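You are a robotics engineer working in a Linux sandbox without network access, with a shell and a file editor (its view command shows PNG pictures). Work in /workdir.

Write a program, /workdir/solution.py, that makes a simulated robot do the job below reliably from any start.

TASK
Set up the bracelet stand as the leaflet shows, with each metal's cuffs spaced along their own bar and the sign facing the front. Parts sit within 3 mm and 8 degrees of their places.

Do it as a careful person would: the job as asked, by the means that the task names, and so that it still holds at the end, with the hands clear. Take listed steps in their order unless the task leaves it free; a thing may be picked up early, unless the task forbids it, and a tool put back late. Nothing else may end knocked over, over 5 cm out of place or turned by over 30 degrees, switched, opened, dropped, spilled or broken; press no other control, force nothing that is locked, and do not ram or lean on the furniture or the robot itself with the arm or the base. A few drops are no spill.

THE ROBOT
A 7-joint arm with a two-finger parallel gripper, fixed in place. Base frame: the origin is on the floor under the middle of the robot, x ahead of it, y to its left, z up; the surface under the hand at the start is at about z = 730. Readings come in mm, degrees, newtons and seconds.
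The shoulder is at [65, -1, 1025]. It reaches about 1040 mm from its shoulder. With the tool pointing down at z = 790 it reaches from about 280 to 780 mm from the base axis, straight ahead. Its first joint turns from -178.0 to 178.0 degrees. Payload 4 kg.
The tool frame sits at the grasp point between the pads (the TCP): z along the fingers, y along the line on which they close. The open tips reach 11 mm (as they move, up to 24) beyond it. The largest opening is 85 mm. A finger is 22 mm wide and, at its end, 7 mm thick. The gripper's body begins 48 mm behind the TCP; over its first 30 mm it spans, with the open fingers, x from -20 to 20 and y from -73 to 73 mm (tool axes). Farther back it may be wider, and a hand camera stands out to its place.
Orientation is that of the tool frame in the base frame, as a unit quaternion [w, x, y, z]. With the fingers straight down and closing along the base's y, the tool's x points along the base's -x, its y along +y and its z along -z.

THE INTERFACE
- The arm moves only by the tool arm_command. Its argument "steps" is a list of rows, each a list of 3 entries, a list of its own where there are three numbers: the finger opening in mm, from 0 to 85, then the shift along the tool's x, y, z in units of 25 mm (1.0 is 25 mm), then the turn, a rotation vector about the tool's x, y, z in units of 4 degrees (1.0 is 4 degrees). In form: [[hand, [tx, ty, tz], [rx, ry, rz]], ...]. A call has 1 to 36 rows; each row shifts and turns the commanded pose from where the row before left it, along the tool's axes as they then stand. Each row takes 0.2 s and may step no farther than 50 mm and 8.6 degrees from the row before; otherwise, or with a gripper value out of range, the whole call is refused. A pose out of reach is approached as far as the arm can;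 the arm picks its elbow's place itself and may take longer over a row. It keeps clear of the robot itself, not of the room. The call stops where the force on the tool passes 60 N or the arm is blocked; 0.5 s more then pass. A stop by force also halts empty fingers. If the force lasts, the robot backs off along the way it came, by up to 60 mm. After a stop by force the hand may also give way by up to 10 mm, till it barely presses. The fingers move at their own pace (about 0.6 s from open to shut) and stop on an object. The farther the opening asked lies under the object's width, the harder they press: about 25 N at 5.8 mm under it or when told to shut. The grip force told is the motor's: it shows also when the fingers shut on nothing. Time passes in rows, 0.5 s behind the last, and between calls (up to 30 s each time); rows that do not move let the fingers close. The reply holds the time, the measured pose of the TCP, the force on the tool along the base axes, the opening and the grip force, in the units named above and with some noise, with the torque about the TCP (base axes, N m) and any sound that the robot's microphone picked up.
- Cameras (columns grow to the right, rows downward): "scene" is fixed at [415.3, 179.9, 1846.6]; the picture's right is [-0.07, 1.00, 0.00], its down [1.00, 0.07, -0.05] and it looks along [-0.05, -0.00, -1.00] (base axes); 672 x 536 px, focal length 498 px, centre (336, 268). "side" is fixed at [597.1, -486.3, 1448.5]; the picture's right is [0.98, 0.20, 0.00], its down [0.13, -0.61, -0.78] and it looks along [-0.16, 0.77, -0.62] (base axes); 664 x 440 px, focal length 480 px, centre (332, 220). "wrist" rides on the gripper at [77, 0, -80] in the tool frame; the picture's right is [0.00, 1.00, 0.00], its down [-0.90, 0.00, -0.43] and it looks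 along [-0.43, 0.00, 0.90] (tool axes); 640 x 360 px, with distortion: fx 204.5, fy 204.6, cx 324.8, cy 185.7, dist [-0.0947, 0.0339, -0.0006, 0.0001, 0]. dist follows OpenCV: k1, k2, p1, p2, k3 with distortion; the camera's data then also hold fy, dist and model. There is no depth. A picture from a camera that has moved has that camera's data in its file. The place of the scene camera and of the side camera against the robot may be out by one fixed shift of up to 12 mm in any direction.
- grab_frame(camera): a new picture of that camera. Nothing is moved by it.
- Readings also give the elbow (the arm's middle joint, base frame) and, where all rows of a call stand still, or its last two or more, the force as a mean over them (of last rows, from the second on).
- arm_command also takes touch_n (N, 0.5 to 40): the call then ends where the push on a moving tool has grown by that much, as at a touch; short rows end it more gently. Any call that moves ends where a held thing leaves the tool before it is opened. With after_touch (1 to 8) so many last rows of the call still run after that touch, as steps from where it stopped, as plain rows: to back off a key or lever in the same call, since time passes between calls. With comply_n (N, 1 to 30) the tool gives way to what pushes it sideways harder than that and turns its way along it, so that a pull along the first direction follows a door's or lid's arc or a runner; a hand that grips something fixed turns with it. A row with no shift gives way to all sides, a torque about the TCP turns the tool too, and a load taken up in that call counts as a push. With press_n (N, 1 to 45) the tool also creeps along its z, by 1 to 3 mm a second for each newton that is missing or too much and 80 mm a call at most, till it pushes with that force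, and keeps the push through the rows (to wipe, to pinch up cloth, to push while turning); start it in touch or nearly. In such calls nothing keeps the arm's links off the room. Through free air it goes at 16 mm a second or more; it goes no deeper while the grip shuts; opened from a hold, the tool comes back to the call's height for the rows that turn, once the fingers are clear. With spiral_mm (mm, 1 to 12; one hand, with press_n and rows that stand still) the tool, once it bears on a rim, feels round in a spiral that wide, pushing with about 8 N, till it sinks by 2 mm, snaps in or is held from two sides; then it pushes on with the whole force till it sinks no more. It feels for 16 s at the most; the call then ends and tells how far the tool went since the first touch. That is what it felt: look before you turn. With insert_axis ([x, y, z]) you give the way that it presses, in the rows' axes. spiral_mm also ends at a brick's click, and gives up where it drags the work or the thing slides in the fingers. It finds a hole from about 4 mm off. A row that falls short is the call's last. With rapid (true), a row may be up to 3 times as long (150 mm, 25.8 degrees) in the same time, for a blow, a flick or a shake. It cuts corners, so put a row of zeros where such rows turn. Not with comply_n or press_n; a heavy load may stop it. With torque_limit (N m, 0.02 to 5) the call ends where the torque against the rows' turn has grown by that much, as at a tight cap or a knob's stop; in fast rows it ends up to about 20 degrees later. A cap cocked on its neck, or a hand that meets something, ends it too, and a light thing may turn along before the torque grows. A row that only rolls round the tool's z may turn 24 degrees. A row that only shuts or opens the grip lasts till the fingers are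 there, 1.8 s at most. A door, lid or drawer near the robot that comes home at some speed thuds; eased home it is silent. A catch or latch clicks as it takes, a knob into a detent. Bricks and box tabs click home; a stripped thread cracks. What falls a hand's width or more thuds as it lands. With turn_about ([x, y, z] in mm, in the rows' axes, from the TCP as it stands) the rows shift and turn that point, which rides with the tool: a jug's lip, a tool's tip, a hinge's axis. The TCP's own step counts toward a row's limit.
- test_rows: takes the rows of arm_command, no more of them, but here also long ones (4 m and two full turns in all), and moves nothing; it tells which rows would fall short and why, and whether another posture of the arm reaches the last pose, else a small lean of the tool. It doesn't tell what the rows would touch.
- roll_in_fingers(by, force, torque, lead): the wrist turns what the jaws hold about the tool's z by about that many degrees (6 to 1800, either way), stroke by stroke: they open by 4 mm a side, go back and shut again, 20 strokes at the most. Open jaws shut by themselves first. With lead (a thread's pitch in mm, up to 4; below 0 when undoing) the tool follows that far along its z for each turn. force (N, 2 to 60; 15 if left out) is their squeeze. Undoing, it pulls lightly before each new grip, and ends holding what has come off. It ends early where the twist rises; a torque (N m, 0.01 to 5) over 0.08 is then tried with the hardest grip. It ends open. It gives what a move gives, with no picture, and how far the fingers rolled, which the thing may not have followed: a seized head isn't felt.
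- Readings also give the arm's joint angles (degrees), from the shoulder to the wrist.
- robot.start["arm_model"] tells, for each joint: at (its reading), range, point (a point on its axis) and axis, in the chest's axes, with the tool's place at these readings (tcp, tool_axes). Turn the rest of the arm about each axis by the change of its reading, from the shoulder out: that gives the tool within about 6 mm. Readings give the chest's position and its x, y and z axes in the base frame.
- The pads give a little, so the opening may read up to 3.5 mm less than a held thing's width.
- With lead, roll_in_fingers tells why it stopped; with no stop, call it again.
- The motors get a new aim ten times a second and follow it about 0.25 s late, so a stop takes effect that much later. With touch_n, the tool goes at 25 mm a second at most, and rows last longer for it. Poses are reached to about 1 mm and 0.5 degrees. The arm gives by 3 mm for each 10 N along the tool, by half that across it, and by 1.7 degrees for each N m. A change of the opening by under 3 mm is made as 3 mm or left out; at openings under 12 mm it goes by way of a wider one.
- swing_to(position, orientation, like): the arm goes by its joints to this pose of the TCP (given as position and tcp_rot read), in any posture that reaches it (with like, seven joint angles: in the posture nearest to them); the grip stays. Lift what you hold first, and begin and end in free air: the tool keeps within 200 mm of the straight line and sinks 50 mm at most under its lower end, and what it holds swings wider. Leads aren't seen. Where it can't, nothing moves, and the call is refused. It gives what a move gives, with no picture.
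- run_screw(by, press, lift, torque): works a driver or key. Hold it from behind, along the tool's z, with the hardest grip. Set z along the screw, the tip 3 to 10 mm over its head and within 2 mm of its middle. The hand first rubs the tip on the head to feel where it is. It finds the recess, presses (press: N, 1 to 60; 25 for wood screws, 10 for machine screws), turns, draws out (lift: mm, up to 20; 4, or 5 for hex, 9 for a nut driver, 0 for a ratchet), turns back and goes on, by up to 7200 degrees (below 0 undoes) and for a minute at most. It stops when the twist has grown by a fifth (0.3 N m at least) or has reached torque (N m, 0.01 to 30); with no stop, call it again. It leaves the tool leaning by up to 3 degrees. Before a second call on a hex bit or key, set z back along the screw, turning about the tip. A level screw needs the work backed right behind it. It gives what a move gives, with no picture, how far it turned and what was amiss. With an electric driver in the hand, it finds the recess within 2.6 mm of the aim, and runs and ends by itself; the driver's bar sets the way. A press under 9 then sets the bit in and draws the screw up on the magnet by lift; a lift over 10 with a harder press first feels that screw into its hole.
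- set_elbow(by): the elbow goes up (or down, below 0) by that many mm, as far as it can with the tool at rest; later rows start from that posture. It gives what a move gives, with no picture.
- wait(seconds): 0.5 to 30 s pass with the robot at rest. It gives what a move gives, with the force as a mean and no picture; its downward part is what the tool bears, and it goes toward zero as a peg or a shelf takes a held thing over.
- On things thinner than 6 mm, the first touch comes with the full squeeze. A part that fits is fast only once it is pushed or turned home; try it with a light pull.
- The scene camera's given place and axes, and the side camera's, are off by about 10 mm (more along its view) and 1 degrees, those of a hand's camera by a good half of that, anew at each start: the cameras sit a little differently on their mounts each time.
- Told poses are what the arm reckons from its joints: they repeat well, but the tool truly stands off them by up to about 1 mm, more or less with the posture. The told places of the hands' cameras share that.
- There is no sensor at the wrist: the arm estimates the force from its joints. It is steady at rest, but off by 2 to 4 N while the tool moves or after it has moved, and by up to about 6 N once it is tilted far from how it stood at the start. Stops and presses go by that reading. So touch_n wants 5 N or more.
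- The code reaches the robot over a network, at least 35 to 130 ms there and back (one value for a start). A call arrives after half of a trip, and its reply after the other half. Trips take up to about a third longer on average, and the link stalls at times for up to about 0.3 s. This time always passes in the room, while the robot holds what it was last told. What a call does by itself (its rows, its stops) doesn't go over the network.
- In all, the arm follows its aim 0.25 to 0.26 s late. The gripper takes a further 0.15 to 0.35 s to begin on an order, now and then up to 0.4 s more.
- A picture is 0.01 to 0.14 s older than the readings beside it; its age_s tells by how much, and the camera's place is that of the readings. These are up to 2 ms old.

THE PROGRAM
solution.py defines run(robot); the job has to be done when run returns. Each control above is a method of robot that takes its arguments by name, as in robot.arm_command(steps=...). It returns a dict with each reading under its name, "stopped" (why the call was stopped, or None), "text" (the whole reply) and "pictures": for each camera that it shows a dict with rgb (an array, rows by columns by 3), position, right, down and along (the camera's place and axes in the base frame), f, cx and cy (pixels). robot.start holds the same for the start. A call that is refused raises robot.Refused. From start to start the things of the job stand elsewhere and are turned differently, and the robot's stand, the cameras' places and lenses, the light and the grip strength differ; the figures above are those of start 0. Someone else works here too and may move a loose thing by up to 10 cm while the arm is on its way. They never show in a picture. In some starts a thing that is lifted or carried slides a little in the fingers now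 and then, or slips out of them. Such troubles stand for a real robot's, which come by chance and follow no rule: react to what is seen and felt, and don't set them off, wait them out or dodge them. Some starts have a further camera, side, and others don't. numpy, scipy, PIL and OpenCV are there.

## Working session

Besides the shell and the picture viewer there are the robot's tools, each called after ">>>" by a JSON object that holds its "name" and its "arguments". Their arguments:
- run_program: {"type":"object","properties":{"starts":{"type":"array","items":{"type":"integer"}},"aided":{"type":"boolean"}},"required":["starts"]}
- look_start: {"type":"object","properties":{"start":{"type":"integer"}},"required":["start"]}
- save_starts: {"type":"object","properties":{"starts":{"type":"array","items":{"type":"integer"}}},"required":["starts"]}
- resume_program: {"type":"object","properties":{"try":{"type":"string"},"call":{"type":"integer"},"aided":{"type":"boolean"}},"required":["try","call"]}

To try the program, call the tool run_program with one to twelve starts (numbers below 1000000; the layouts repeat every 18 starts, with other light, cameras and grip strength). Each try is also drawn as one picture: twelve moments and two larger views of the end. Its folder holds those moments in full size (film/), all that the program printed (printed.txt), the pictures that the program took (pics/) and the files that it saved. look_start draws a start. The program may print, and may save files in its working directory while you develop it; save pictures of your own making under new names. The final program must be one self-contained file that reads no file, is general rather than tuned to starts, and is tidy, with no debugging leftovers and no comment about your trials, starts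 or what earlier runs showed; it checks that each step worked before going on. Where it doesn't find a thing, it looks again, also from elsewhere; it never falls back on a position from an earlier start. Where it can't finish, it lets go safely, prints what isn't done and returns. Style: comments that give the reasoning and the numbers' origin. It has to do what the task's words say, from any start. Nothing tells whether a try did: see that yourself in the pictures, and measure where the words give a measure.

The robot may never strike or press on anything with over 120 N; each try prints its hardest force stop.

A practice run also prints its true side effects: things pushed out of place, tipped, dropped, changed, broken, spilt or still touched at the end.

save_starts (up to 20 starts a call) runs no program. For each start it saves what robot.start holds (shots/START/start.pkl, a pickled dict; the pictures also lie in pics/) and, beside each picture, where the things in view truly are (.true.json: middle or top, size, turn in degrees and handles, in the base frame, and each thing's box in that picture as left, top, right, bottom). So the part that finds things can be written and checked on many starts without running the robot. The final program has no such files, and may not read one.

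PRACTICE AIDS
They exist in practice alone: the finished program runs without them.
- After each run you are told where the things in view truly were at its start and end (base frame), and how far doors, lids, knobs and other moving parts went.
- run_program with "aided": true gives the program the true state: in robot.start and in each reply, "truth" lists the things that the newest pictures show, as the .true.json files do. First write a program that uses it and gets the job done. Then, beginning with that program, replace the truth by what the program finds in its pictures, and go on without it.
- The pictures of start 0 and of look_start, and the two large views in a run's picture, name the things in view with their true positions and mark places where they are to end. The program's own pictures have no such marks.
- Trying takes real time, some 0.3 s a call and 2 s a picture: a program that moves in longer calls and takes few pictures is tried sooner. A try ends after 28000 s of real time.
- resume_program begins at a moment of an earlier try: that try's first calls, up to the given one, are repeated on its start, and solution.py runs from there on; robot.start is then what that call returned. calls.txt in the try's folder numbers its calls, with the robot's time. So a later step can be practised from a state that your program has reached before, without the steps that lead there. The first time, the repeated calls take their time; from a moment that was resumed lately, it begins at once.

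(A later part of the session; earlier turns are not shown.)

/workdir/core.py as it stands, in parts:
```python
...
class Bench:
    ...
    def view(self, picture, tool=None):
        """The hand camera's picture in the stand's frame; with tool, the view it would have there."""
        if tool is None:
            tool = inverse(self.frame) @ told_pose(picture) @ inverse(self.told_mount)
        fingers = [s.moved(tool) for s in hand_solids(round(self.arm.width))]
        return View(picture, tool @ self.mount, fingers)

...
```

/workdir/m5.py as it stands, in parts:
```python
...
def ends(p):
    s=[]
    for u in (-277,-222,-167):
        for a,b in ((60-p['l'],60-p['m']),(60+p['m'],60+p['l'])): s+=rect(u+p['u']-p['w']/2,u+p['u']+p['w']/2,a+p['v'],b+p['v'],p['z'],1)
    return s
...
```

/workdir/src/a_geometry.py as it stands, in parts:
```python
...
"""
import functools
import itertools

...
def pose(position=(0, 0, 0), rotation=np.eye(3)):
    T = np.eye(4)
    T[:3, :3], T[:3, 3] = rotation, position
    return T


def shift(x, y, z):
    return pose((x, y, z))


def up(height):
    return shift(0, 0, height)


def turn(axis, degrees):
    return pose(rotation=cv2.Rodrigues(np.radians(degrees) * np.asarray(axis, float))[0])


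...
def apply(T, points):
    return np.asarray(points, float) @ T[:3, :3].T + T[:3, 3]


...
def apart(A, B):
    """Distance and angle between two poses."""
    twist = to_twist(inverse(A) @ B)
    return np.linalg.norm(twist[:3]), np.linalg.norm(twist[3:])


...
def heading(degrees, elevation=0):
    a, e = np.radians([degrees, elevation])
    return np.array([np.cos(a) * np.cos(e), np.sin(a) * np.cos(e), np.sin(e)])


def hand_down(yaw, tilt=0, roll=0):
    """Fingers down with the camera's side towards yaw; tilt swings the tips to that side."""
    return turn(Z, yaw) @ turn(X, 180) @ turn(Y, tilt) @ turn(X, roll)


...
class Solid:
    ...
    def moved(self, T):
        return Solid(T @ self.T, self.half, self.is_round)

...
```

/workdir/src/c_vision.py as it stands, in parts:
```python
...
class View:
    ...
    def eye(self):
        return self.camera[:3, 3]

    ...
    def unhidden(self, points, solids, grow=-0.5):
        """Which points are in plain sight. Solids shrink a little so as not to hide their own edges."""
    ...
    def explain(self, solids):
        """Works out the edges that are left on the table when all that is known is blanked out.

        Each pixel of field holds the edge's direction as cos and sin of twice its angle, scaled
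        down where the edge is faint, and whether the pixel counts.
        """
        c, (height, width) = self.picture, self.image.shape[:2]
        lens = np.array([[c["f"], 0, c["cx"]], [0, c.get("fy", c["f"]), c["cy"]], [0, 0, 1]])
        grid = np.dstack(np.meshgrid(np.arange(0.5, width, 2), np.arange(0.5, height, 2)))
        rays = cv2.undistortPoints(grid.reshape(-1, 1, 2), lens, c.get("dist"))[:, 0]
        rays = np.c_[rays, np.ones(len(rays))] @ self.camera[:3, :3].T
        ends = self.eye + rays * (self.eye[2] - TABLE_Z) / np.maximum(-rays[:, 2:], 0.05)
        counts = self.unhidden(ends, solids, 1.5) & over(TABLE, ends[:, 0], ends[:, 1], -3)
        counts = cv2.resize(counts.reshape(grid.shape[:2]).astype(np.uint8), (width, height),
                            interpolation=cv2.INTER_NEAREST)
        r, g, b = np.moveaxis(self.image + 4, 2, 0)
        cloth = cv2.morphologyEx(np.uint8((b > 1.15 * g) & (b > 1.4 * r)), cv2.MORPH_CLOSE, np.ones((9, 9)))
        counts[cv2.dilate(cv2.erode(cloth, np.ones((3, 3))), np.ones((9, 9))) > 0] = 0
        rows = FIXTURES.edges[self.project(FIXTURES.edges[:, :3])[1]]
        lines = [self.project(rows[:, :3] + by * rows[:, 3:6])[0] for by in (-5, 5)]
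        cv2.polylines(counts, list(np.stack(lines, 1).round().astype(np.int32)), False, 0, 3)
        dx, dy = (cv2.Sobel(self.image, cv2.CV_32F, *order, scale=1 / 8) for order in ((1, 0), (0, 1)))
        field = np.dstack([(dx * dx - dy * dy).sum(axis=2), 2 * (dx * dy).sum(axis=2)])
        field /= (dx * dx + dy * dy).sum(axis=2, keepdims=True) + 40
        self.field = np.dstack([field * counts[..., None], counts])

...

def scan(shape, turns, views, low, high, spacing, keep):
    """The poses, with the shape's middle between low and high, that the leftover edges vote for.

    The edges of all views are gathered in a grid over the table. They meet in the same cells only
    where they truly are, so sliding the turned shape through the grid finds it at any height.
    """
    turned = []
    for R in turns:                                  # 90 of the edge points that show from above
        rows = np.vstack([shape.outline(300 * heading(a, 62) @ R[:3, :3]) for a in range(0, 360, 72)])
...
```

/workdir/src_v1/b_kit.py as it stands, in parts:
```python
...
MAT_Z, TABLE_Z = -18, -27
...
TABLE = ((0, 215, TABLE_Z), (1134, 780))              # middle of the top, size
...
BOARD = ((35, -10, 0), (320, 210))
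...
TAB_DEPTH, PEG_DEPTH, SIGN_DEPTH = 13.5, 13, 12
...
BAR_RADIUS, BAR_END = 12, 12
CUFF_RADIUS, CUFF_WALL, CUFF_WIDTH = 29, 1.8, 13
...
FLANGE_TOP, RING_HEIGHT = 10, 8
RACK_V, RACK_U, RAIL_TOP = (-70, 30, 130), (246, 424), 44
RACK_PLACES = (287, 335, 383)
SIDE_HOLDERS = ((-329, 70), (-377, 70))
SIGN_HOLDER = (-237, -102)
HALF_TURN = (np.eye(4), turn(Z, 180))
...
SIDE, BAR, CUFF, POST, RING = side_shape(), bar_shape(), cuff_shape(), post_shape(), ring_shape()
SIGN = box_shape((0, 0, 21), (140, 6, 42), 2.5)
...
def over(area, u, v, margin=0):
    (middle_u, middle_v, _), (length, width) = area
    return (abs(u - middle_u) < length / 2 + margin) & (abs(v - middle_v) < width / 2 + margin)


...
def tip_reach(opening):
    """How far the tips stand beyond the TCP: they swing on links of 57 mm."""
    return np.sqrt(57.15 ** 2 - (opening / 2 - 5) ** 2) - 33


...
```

```bash
cd /workdir && cp -r src src_v2 && python3 - <<'EOF'
import re
p='src/a_geometry.py'; s=open(p).read()
s=s.replace("import functools\n","import collections\nimport functools\n")
s=s.replace('''def hand_down(yaw''','''def lean_of(direction):
    """The angle between a unit vector and the vertical."""
    return np.degrees(np.arccos(np.clip(direction[2], -1, 1)))


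def levelled(T, axis):
    """The two turns about that axis of T that make its y level."""
    level = np.cross(T[2, :3], axis)
    angle = np.degrees(np.arctan2(np.cross(Y, level) @ axis, level[1]))
    return [turn(axis, angle), turn(axis, angle + 180)]


def hand_down(yaw''')
open(p,'w').write(s)

p='src/c_vision.py'; s=open(p).read()
s=s.replace('''def scan(shape''','''def orientations(axis, leans, step, spins):
    """Turns that point the axis all round, step degrees apart, at each of the leans."""
    turns = []
    for lean in leans:
        count = max(1, round(360 * np.sin(np.radians(lean)) / step))
        turns += [turn(Z, 360 * k / count) @ turn(Y, lean) @ turn(Z, spin) @ turn(np.cross(axis, Z), 90)
                  for k in range(count) for spin in spins]
    return turns


def scan(shape''')
s=s.replace("counts = self.unhidden(ends, solids, 1.5) & over(TABLE, ends[:, 0], ends[:, 1], -3)",
"rim = over(TABLE, ends[:, 0], ends[:, 1], 5) & ~over(TABLE, ends[:, 0], ends[:, 1], -3)\n        counts = self.unhidden(ends, solids, 1.5) & ~rim")
open(p,'w').write(s)
EOF
cat > src/f_parts.py <<'EOF'
# ---------------------------------------------------------------- the parts

# The tool's pose in the part's frame, the part's thickness there, and the opening around it.
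Grip = collections.namedtuple("Grip", "T width opening")

TILTS = (0, 10, -10, 18, -18, 26, -26, 34, -34, 45, -45, 39, -39, 51, -51)
CORNERS = ((1, -1), (-1, 1), (-1, -1), (1, 1))


def pinch(frame, tips, tilt, width, spare=12):
    """Closes along the frame's y, coming down its z, with the middle of the tips at that point."""
    return Grip(frame @ pose(tips) @ hand_down(0, tilt) @ up(-tip_reach(width)), width, width + spare)


def flat_pinches(frames, width, height, asides=(0,)):
    """Grips on something so high that lies flat about the frames' origins.

    The lowest corner of the 22 mm wide tips stays 1.5 mm over what it lies on. Taken with the
    hand leaning by 45 degrees one way, it stands upright when the hand leans the other way.
    """
    return [pinch(frame, (0.2 * tilt + aside, 0, 11 * np.sin(np.radians(abs(tilt))) + 1.5 - height / 2),
                  tilt, width) for aside in asides for tilt in TILTS for frame in frames]


def lying(axis):
    """The two turns that lay a flat part, with its faces across this axis (x or y), on either face."""
    return [turn(np.cross(axis, Z), angle) for angle in (90, -90)]


def corner_first(place, corner, leans):
    """The way of a tenon into a slot that has only half a mm to spare on each side.

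    The part leans, so that one corner of the tenon is lowest. That corner dips in 2 mm short of
    the slot's corner and slides there, a little too far: the arm gives, and the slot's walls set
    the place. Then the part comes upright about that corner.
    """
    tip = apply(place, corner)
    sx, sy = np.sign(tip[:2] - place[:2, 3])
    mouth = 0 if over(BOARD, *tip[:2]) else HOLDER_TOP

    def at(share, aside, depth):
        lean = turn(Y, sx * leans[0] * share) @ turn(X, -sy * leans[1] * share)
        return shift(tip[0] + sx * aside, tip[1] + sy * aside, mouth - depth) @ lean @ pose(-tip) @ place

    return [at(1, -2, -28), at(1, -2, -5), at(1, -2, 2), at(1, 1.2, 2.5), at(0, 0.8, 3.5), at(0, 0, 4.5)]


def straight_down(place, heights=(40, 10, 0.8)):
    return [up(height) @ place for height in heights]


class Thing:
    """Something loose on the table. T is its pose or, while it is lost, where it was last."""

    def __init__(self, name, shape, T=None):
        self.name, self.shape, self.T, self.lost = name, shape, T, T is None
        self.cached = (None, [])

    def solids(self):
        if not self.lost and self.cached[0] is not self.T:
            self.cached = (self.T, [s.moved(self.T) for s in self.shape.solids])
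        return [] if self.lost else self.cached[1]


class Part(Thing):
    """A part of the stand. Each kind tells, besides its shape:

    twins: the turns that it may as well have in its place;
    play, seated_play: how far it may be off along and about its own axes, when it stands as in
        the kit and when it is in its place;
    axis, leans: its axis (a plate's normal), and how that may lean, the likely leans first;
    spins, fine_spins: its turns about the axis that change its outline much, or only in detail;
    racks, lies: its places in the kit, and its turns when laid on the table, for changing grips;
    grips(T): the ways to hold it when it is at T, the best first;
    way_in(place, attempt): its poses from over a place to where it is let go.
    """
    twins, spins, fine_spins, racks = HALF_TURN, (0,), (0,), ()
    seated_play = (0.5, 0.5, 2, 1, 1, 1)
    wall = None                                      # points that show its metal, if that matters
    push = 8                                         # N, at which its way in is given up
    caught = 6                                       # mm short of its place, it can only drop home
    snug = 0                                         # mm of room that its place lacks for any grip
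    overlook = 55                                    # mm over the grip, the part shows past the tips

    def __init__(self, name, T=None):
        super().__init__(name, self.shape, T)
        self.colour = None
        self.failed = []                             # poses of the tool that did not get hold of it

    def slack(self):
        """Once it is out of the kit's order, one picture adds little to those that found it."""
        return self.play if lean_of(self.T[:3, 2]) < 3 else (0.7, 0.7, 0.7, 1, 1, 1)

    def off(self, place):
        """By how many mm and degrees it misses that place."""
        middle = pose(self.shape.middle)
        return min((apart(self.T @ twin @ middle, place @ middle) for twin in self.shape.twins),
                   key=lambda miss: miss[1])

    def is_at(self, place):
        """The task allows 3 mm and 8 degrees; the rest is for the error of the measurement."""
        return not self.lost and np.all(np.less(self.off(place), (2.5, 6)))


class Side(Part):
    shape, twins, play, overlook, push = SIDE, (np.eye(4),), (1.5, 1.5, 1, 1, 1, 1), 72, 22
    axis, spins, lies = X, range(0, 360, 6), lying(X)
    leans = ((0, 180), (12, 168), (90, 26, 154), (42, 58, 74, 106, 122, 138))

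    def grips(self, T):
        # On the middle step, near over the centre of mass; the high step passes under the palm.
        grips = [pinch(shift(0, 12, 76) @ turn(Z, yaw), (0, 0, 0), tilt, 9, 13)
                 for tilt in TILTS for yaw in (90, -90)]
        # Lying, it fits between the fingers only across its high step and across its low end.
        for site, width in ((shift(0, 58, 112), 54), (shift(0, -76, 35) @ turn(X, 90), 70)):
            grips += flat_pinches([site @ face @ half for face in self.lies for half in HALF_TURN], width, 9)
        return grips

    def way_in(self, place, attempt):
        if lean_of(place[:3, 2]) > 5:
            return straight_down(place)
        sx, sy = CORNERS[attempt % 4]
        return corner_first(place, (4.5 * sx, 60 * sy, -TAB_DEPTH), (6, 3)) + [place]


class Bar(Part):
    shape, twins, play, seated_play = BAR, BAR.twins, (3, 3, 0.5, 6, 0.3, 2), (2, 0.5, 2, 1, 1, 0.3)
    axis, fine_spins, lies = X, range(0, 90, 15), (np.eye(4),)
    leans = ((90, 84), (78, 71, 64), (56, 48, 40, 30, 20))

    def grips(self, T):
        # Off the middle towards the camera, which then has the near end in view. If it has
        # rolled, the hand leans in the end so that the square ends meet their notches.
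        return [pinch(roll @ half, (along, 0, -6), tilt, 2 * BAR_RADIUS, 14) for tilt in TILTS[:7]
                for along in (25, 50, 0, -50, 80, -80) for roll in levelled(T, X) for half in HALF_TURN]

    def way_in(self, place, attempt):
        # The notches' chamfers lead it in across; lengthwise the velvet has 1.5 mm to spare.
        return straight_down(shift((0, 1.5, -1.5, 3, -3)[attempt % 5], 0, 0) @ place, (45, 20, 0.3))


class Cuff(Part):
    shape, twins, snug, overlook = CUFF, HALF_TURN, 2, 62
    play, seated_play = (3, 0.3, 0.3, 0.5, 2, 4), (2, 1, 0.5, 3, 2, 3)
    axis, fine_spins, lies = X, range(0, 360, 20), lying(X)
    leans = ((0, 90, 76), (15, 30, 45, 60))
    racks = [shift(u, v, RAIL_TOP + CUFF_WALL - CUFF_RADIUS) for v in RACK_V for u in RACK_PLACES]
    wall = CUFF_RADIUS * np.array([heading(90, angle) for angle in range(-30, 211, 6)])

    def grips(self, T):
        # Edge to edge on the front of the arc: over the top the fingers would meet the bar.
        grips = [pinch(turn(Z, yaw), (-26 + 0.45 * min(tilt, 0), 0, -8 - 0.25 * abs(tilt)), tilt, CUFF_WIDTH)
                 for yaw in (90, -90) for tilt in (0, 5, -5, 10, -10, 15, 20, 25, 30)]
        # Fallen, it is taken across a diameter that keeps clear of its gap.
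        spins = [turn(X, angle) for angle in (0, 20, -20, 40, -40)]
        spins += [spin for spin in levelled(T, X) if spin[1, 1] > 0.7]
        for spin in spins:
            grips += flat_pinches([spin @ face @ half for face in self.lies for half in HALF_TURN],
                                  2 * CUFF_RADIUS, CUFF_WIDTH)
        return grips

    def way_in(self, place, attempt):
        # The gap passes the bar with 3 mm to spare on either side.
        aside = shift(0, (0, 2.5, -2.5, 5, -5)[attempt % 5], 0)
        return straight_down(aside @ place, (74, 57, 22)) + straight_down(place, (12, 0.3))


class Post(Part):
    shape, twins, play, overlook, push = POST, POST.twins, (3, 3, 0.5, 0.5, 0.5, 0.01), 66, 22
    axis, fine_spins, lies = Z, range(0, 90, 15), (np.eye(4),)
    leans = ((0,), (68, 80, 92, 104), (14, 28, 42, 56, 116, 130))

    def grips(self, T):
        spins = levelled(T, Z) + [turn(Z, yaw) for yaw in range(0, 360, 15)]
        return [pinch(spin, (0, 0, 14 + 0.2 * abs(tilt)), tilt, 16.6, 20) for tilt in TILTS
                for spin in spins[:2 if lean_of(T[:3, 2]) > 15 else None]]

    def way_in(self, place, attempt):
        if not over(BOARD, *place[:2, 3]):
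            return straight_down(place)
        # The peg may be turned by 4 degrees at most; later attempts try to either side.
        sx, sy = CORNERS[attempt % 4]
        turned = place @ turn(Z, (0, 4, -4, 8, -8)[attempt % 5])
        return corner_first(turned, (6.9 * sx, 6.9 * sy, -PEG_DEPTH), (6, 6)) + [turned]


class Ring(Part):
    shape, play, seated_play = RING, (3, 3, 0.3, 0.3, 0.3, 0.01), (0.3, 0.3, 1, 1, 1, 0.01)
    twins = [turn(Z, angle) @ flip for angle in range(0, 360, 15) for flip in RING.twins]
    axis, leans, lies, caught = Z, ((0, 35, 60, 90),), (np.eye(4),), 30
    wall = 11 * np.array([heading(angle) for angle in range(0, 360, 10)])

    def off(self, place):
        return apart(self.T, place)[0], 90 - abs(90 - lean_of(self.T[:3, 2]))

    def grips(self, T):
        # A leaning ring is taken across its level diameter.
        frames = self.twins if abs(T[2, 2]) > 0.97 else [
            spin @ flip for spin in levelled(T, Z) for flip in RING.twins]
        return flat_pinches(frames, 22, RING_HEIGHT, (0, -5, 5))

    def way_in(self, place, attempt):
        return straight_down(place, (85 - place[2, 3], 68 - place[2, 3], 0.5))


class Sign(Part):
    shape, twins, play, push, caught = SIGN, (np.eye(4),), (1.5, 1, 1, 1.5, 0.5, 1), 22, 2.5
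    axis, spins, lies = Y, range(0, 180, 8), lying(Y)
    leans = ((0, 90), (15, 30, 45, 60, 75))
    # A lying sign cannot be taken by its faces: it is first stood on end in its holder.
    racks = [shift(*SIGN_HOLDER, MAT_Z) @ half @ stance for half in HALF_TURN for stance in (
        np.eye(4), shift(-21, 0, 70) @ turn(Y, 90), shift(21, 0, 70) @ turn(Y, -90))]

    def grips(self, T):
        # By its top edge, between two cuffs: the copper cuffs hang only 10 mm behind it.
        grips = [pinch(half, (along + 0.5 * tilt, 0, 42 - 7 + 0.1 * abs(tilt)), tilt, 6, 7)
                 for tilt in (0, 4, -4, 8, -8, 12, -12, 16, -16) for along in (27.5, -27.5) for half in HALF_TURN]
        grips += [pinch(half, (-np.sign(tilt) * 52, 0, 26), tilt, 6) for tilt in TILTS[9:] for half in HALF_TURN]
        return grips + flat_pinches([shift(along, 0, 21) @ face @ half for along in (0, 30, -30)
                                     for face in self.lies for half in HALF_TURN], 42, 6)

    def way_in(self, place, attempt):
        if abs(place[2, 1]) > 0.5:
            return straight_down(place)
        # In the stand the knuckles would meet the front bar any deeper, so it drops the rest.
        corners = [(x, y, z) for x in (70, -70) for y in (-3, 3) for z in (0, 42)]
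        lowest = sorted(corners, key=lambda corner: np.round(apply(place, corner)[[2, 1]]).tolist())
        return corner_first(place, lowest[attempt % 2], (2, 3))
EOF
sed -i 's/^SIGN_HOLDER = (-237, -102)/SIGN_HOLDER, HOLDER_TOP = (-237, -102), -8/' src/b_kit.py
cat runs/013_start10/log.txt | tail -30; cat t2.py t6.py
```

```text
[157] brass cuff room 4.8 at [335.12 130.23  17.73   0.14  -0.03   0.24] moved [ 0.4   0.07 -0.07 -0.   -0.16  0.63] 1.0
[159]   down False [ 0.39  0.42 -0.61 -0.15 -0.2  -0.19] [0.8, 0.0, 1.8] [-46.6, 58.3, -9.1, 60.1, 8.9, 62.0, 38.0]
[161]   in hand [-2.16  0.22  0.07  0.22 -1.1  -0.12] 0.92 48 12.8
[165] dropped brass cuff [335. 131. 126.]
[167] copper cuff room 4.7 at [287.03 -70.09  17.1   -0.11   0.05  -0.03] moved [ 0.62 -0.02 -0.05 -0.    1.05  0.51] 1.0
[169]   down False [ 0.12 -0.19 -0.11 -0.13  0.07  0.19] [1.0, -0.4, 1.6] [-61.8, 40.5, -9.7, 101.9, 10.2, 38.5, 46.2]
[171]   in hand [-0.28  0.33 -0.45  0.17  0.32  0.28] 0.9 48 12.8
[175] dropped copper cuff [288. -70. 107.]
[177] copper cuff room 4.8 at [334.65  30.22  17.48   0.13   0.94  -0.4 ] moved [ 0.27 -0.03 -0.03 -0.    0.77 -0.16] 1.0
[179]   down False [ 0.56  0.86 -0.46 -0.29 -0.02 -0.12] [2.2, -1.2, 1.9] [-55.7, 50.4, -10.5, 78.8, 9.6, 52.2, 42.5]
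[181]   in hand [ 0.42  0.06 -0.14  0.33  0.61 -0.43] 0.67 46 12.8
[185] dropped copper cuff [327.  31. 138.]
[187] copper cuff room 4.8 at [382.5  130.21  17.8   -0.01   1.21  -0.54] moved [-0.34  0.12 -0.03 -0.01  1.25 -0.04] 1.0
[189]   down False [ 0.3  -0.61  0.18 -0.29  0.12  0.09] [2.7, 0.4, 2.0] [-49.2, 63.7, -9.2, 48.0, 8.0, 69.5, 41.5]
[191]   in hand [ 0.37  0.6   0.3   0.16 -0.21  0.87] 0.98 50 12.8
[195] dropped copper cuff [357. 129. 146.]
[197] post room 4.8 at [197.93 207.8  -13.73  -0.46   0.23  90.  ] moved [-0.33 -0.07 -0.03 -0.11 -0.    0.  ] 0.71
[199]   down False [ 0.12  0.65  0.71  0.06 -0.06 -0.23] [1.0, -0.1, 3.0] [-30.8, 60.3, -9.2, 57.5, 9.3, 63.1, 22.3]
[201]   in hand [-0.45  0.5   0.47  0.33  1.6  -0.01] 0.72 82 16.3
[202] the post slipped out of the fingers
[205] ring room 4.7 at [-145.18  211.21  -22.94   -0.     -0.     90.  ] moved [-0.59  1.02 -0.02 -0.    0.   -0.  ] 0.71
[207]   down False [ 0.49 -0.03 -0.18  0.21 -0.23  0.03] [1.7, 0.8, 0.9] [2.4, 49.0, -5.1, 90.7, 9.0, 31.0, -12.7]
[209]   in hand [-0.36  0.32  0.63 -0.27  0.53 -0.03] 0.76 68 22.1
[213] dropped ring [ -7. 150. 154.]
[216] ring room 4.7 at [316.14  99.29 -13.89   0.01  -0.01  90.  ] moved [-3.7  -1.8  -0.01 -0.   -0.01  0.  ] 0.78
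[218]   down False [-0.35 -1.02  0.44 -0.05  0.1   0.07] [2.3, 0.4, 1.8] [-51.5, 54.0, -11.3, 77.5, 3.0, 41.9, 43.2]
[220]   in hand [ 0.34  0.02  0.08 -0.02  0.22 -0.  ] 0.85 20 22.7
[224] dropped ring [207.   6.  81.]
[229] sign room 4.1 at [-236.58 -100.61  -18.73   -1.93   -0.39   -3.33] moved [-0.    0.44 -0.   -0.14 -0.01 -1.05] 0.35
[229] the sign is not where it was
from core import *
import pickle,time,sys
from m4 import frame
class R: pass
def bench(i):
    r=R(); r.start=pickle.load(open(f'shots/{i}/start.pkl','rb')); b=Bench(r)
    o,yaw,T,M=frame(i); b.frame=b.surveyed_frame=shift(*o,757)@turn(Z,yaw); return b
def best(b,part,poses,obst):
    out=[]
    for g in part.grips():
        row=[]
        for t in part.twins:
            Ts=[P@t@g for P in poses]
            if Ts[0][2,2]>-0.6: continue
            if any(b.posture(T) is None for T in Ts): continue
            row.append(b.room([up(0)@T for T in Ts],part.opening,obst,spacing=4))
        out.append(round(max(row),1) if row else None)
    return out
if __name__=='__main__':
  for i in map(int,sys.argv[1:]):
    b=bench(i); print('layout',i)
    sides=[Side('s',shift(*p,-4.5)) for p in SIDE_HOLDERS]
    bars=[Bar('b',shift(u,60,-6)@turn(Z,90)) for u in (-167,-222,-277)]
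    cuffs=[Cuff('c',shift(u,v,17)) for v in RACK_V for u in RACK_PLACES]
    sign=Sign('sign',shift(*SIGN_HOLDER,-18)); post=Post('p',shift(200,200,-14)); ring=Ring('r',shift(0,-150,-23))
    b.things=sides+bars+cuffs+[sign,post,ring]
    goals=[shift(100,0,0),shift(-100,0,0)]+[shift(0,v,z+6) for v,z in NOTCHES]+[shift(u,v,z+6-15.2) for v,z in NOTCHES[::-1] for u in CUFF_PLACES]+[shift(*HOLE,0),shift(*HOLE,14),shift(0,SIGN_V,-12)]
    for p,g in zip(sides+bars+cuffs+[post,ring,sign],goals):
        t=time.time(); ob=b.obstacles([p])
        print(p.name,p.T[:3,3],'pick',best(b,p,[p.T,up(p.overlook)@p.T],ob)[:14],'place',best(b,p,p.way_in(g,0),ob)[:14],round(time.time()-t,1)); p.T=g
from t2 import *
np.set_printoptions(precision=1,suppress=True)
for i in map(int,sys.argv[1:]):
    b=bench(i); t0=time.time()
    L,PT,c=pickle.load(open(f'v/s{i}.pkl','rb'))
    sides=[Side('s',shift(*p,-4.5)) for p in SIDE_HOLDERS]
    bars=[Bar('b',shift(u,60,-6)@turn(Z,90)) for u in (-167,-222,-277)]
    cf=[Cuff('c',shift(u,v,17)) for v in RACK_V for u in RACK_PLACES]
    cuffs=[cf[k] for k in (1,5,6, 2,3,7, 0,4,8)]
    sign=Sign('sign',shift(*SIGN_HOLDER,-18)); post=Post('p',PT); rings=[Ring('r',T) for T,_ in c[:2]]
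    parts=sides+bars+cuffs+[post]+rings+[sign]
    b.things=parts+[Thing('l',LEAFLET,L)]
    goals=[shift(100,0,0),shift(-100,0,0)]+[shift(0,v,z+6) for v,z in NOTCHES]+[shift(u,v,z+6-15.2) for v,z in NOTCHES[::-1] for u in CUFF_PLACES]+[shift(*HOLE,0),shift(*HOLE,14),shift(*HOLE,22),shift(0,SIGN_V,-12)]
    out=[]
    for p,g in zip(parts,goals):
        room,ch=choose_grip(b,p,g)
        if ch is None: out.append(f'{p.name}:NONE'); p.T=g; continue
        T,grip,end=ch; tilt=np.degrees(np.arccos(-(T@grip)[2,2]))
        out.append(f'{p.name}:{room:.1f}/{tilt:.0f}'); p.T=end
    print(i,' '.join(out),round(time.time()-t0),flush=True)
```

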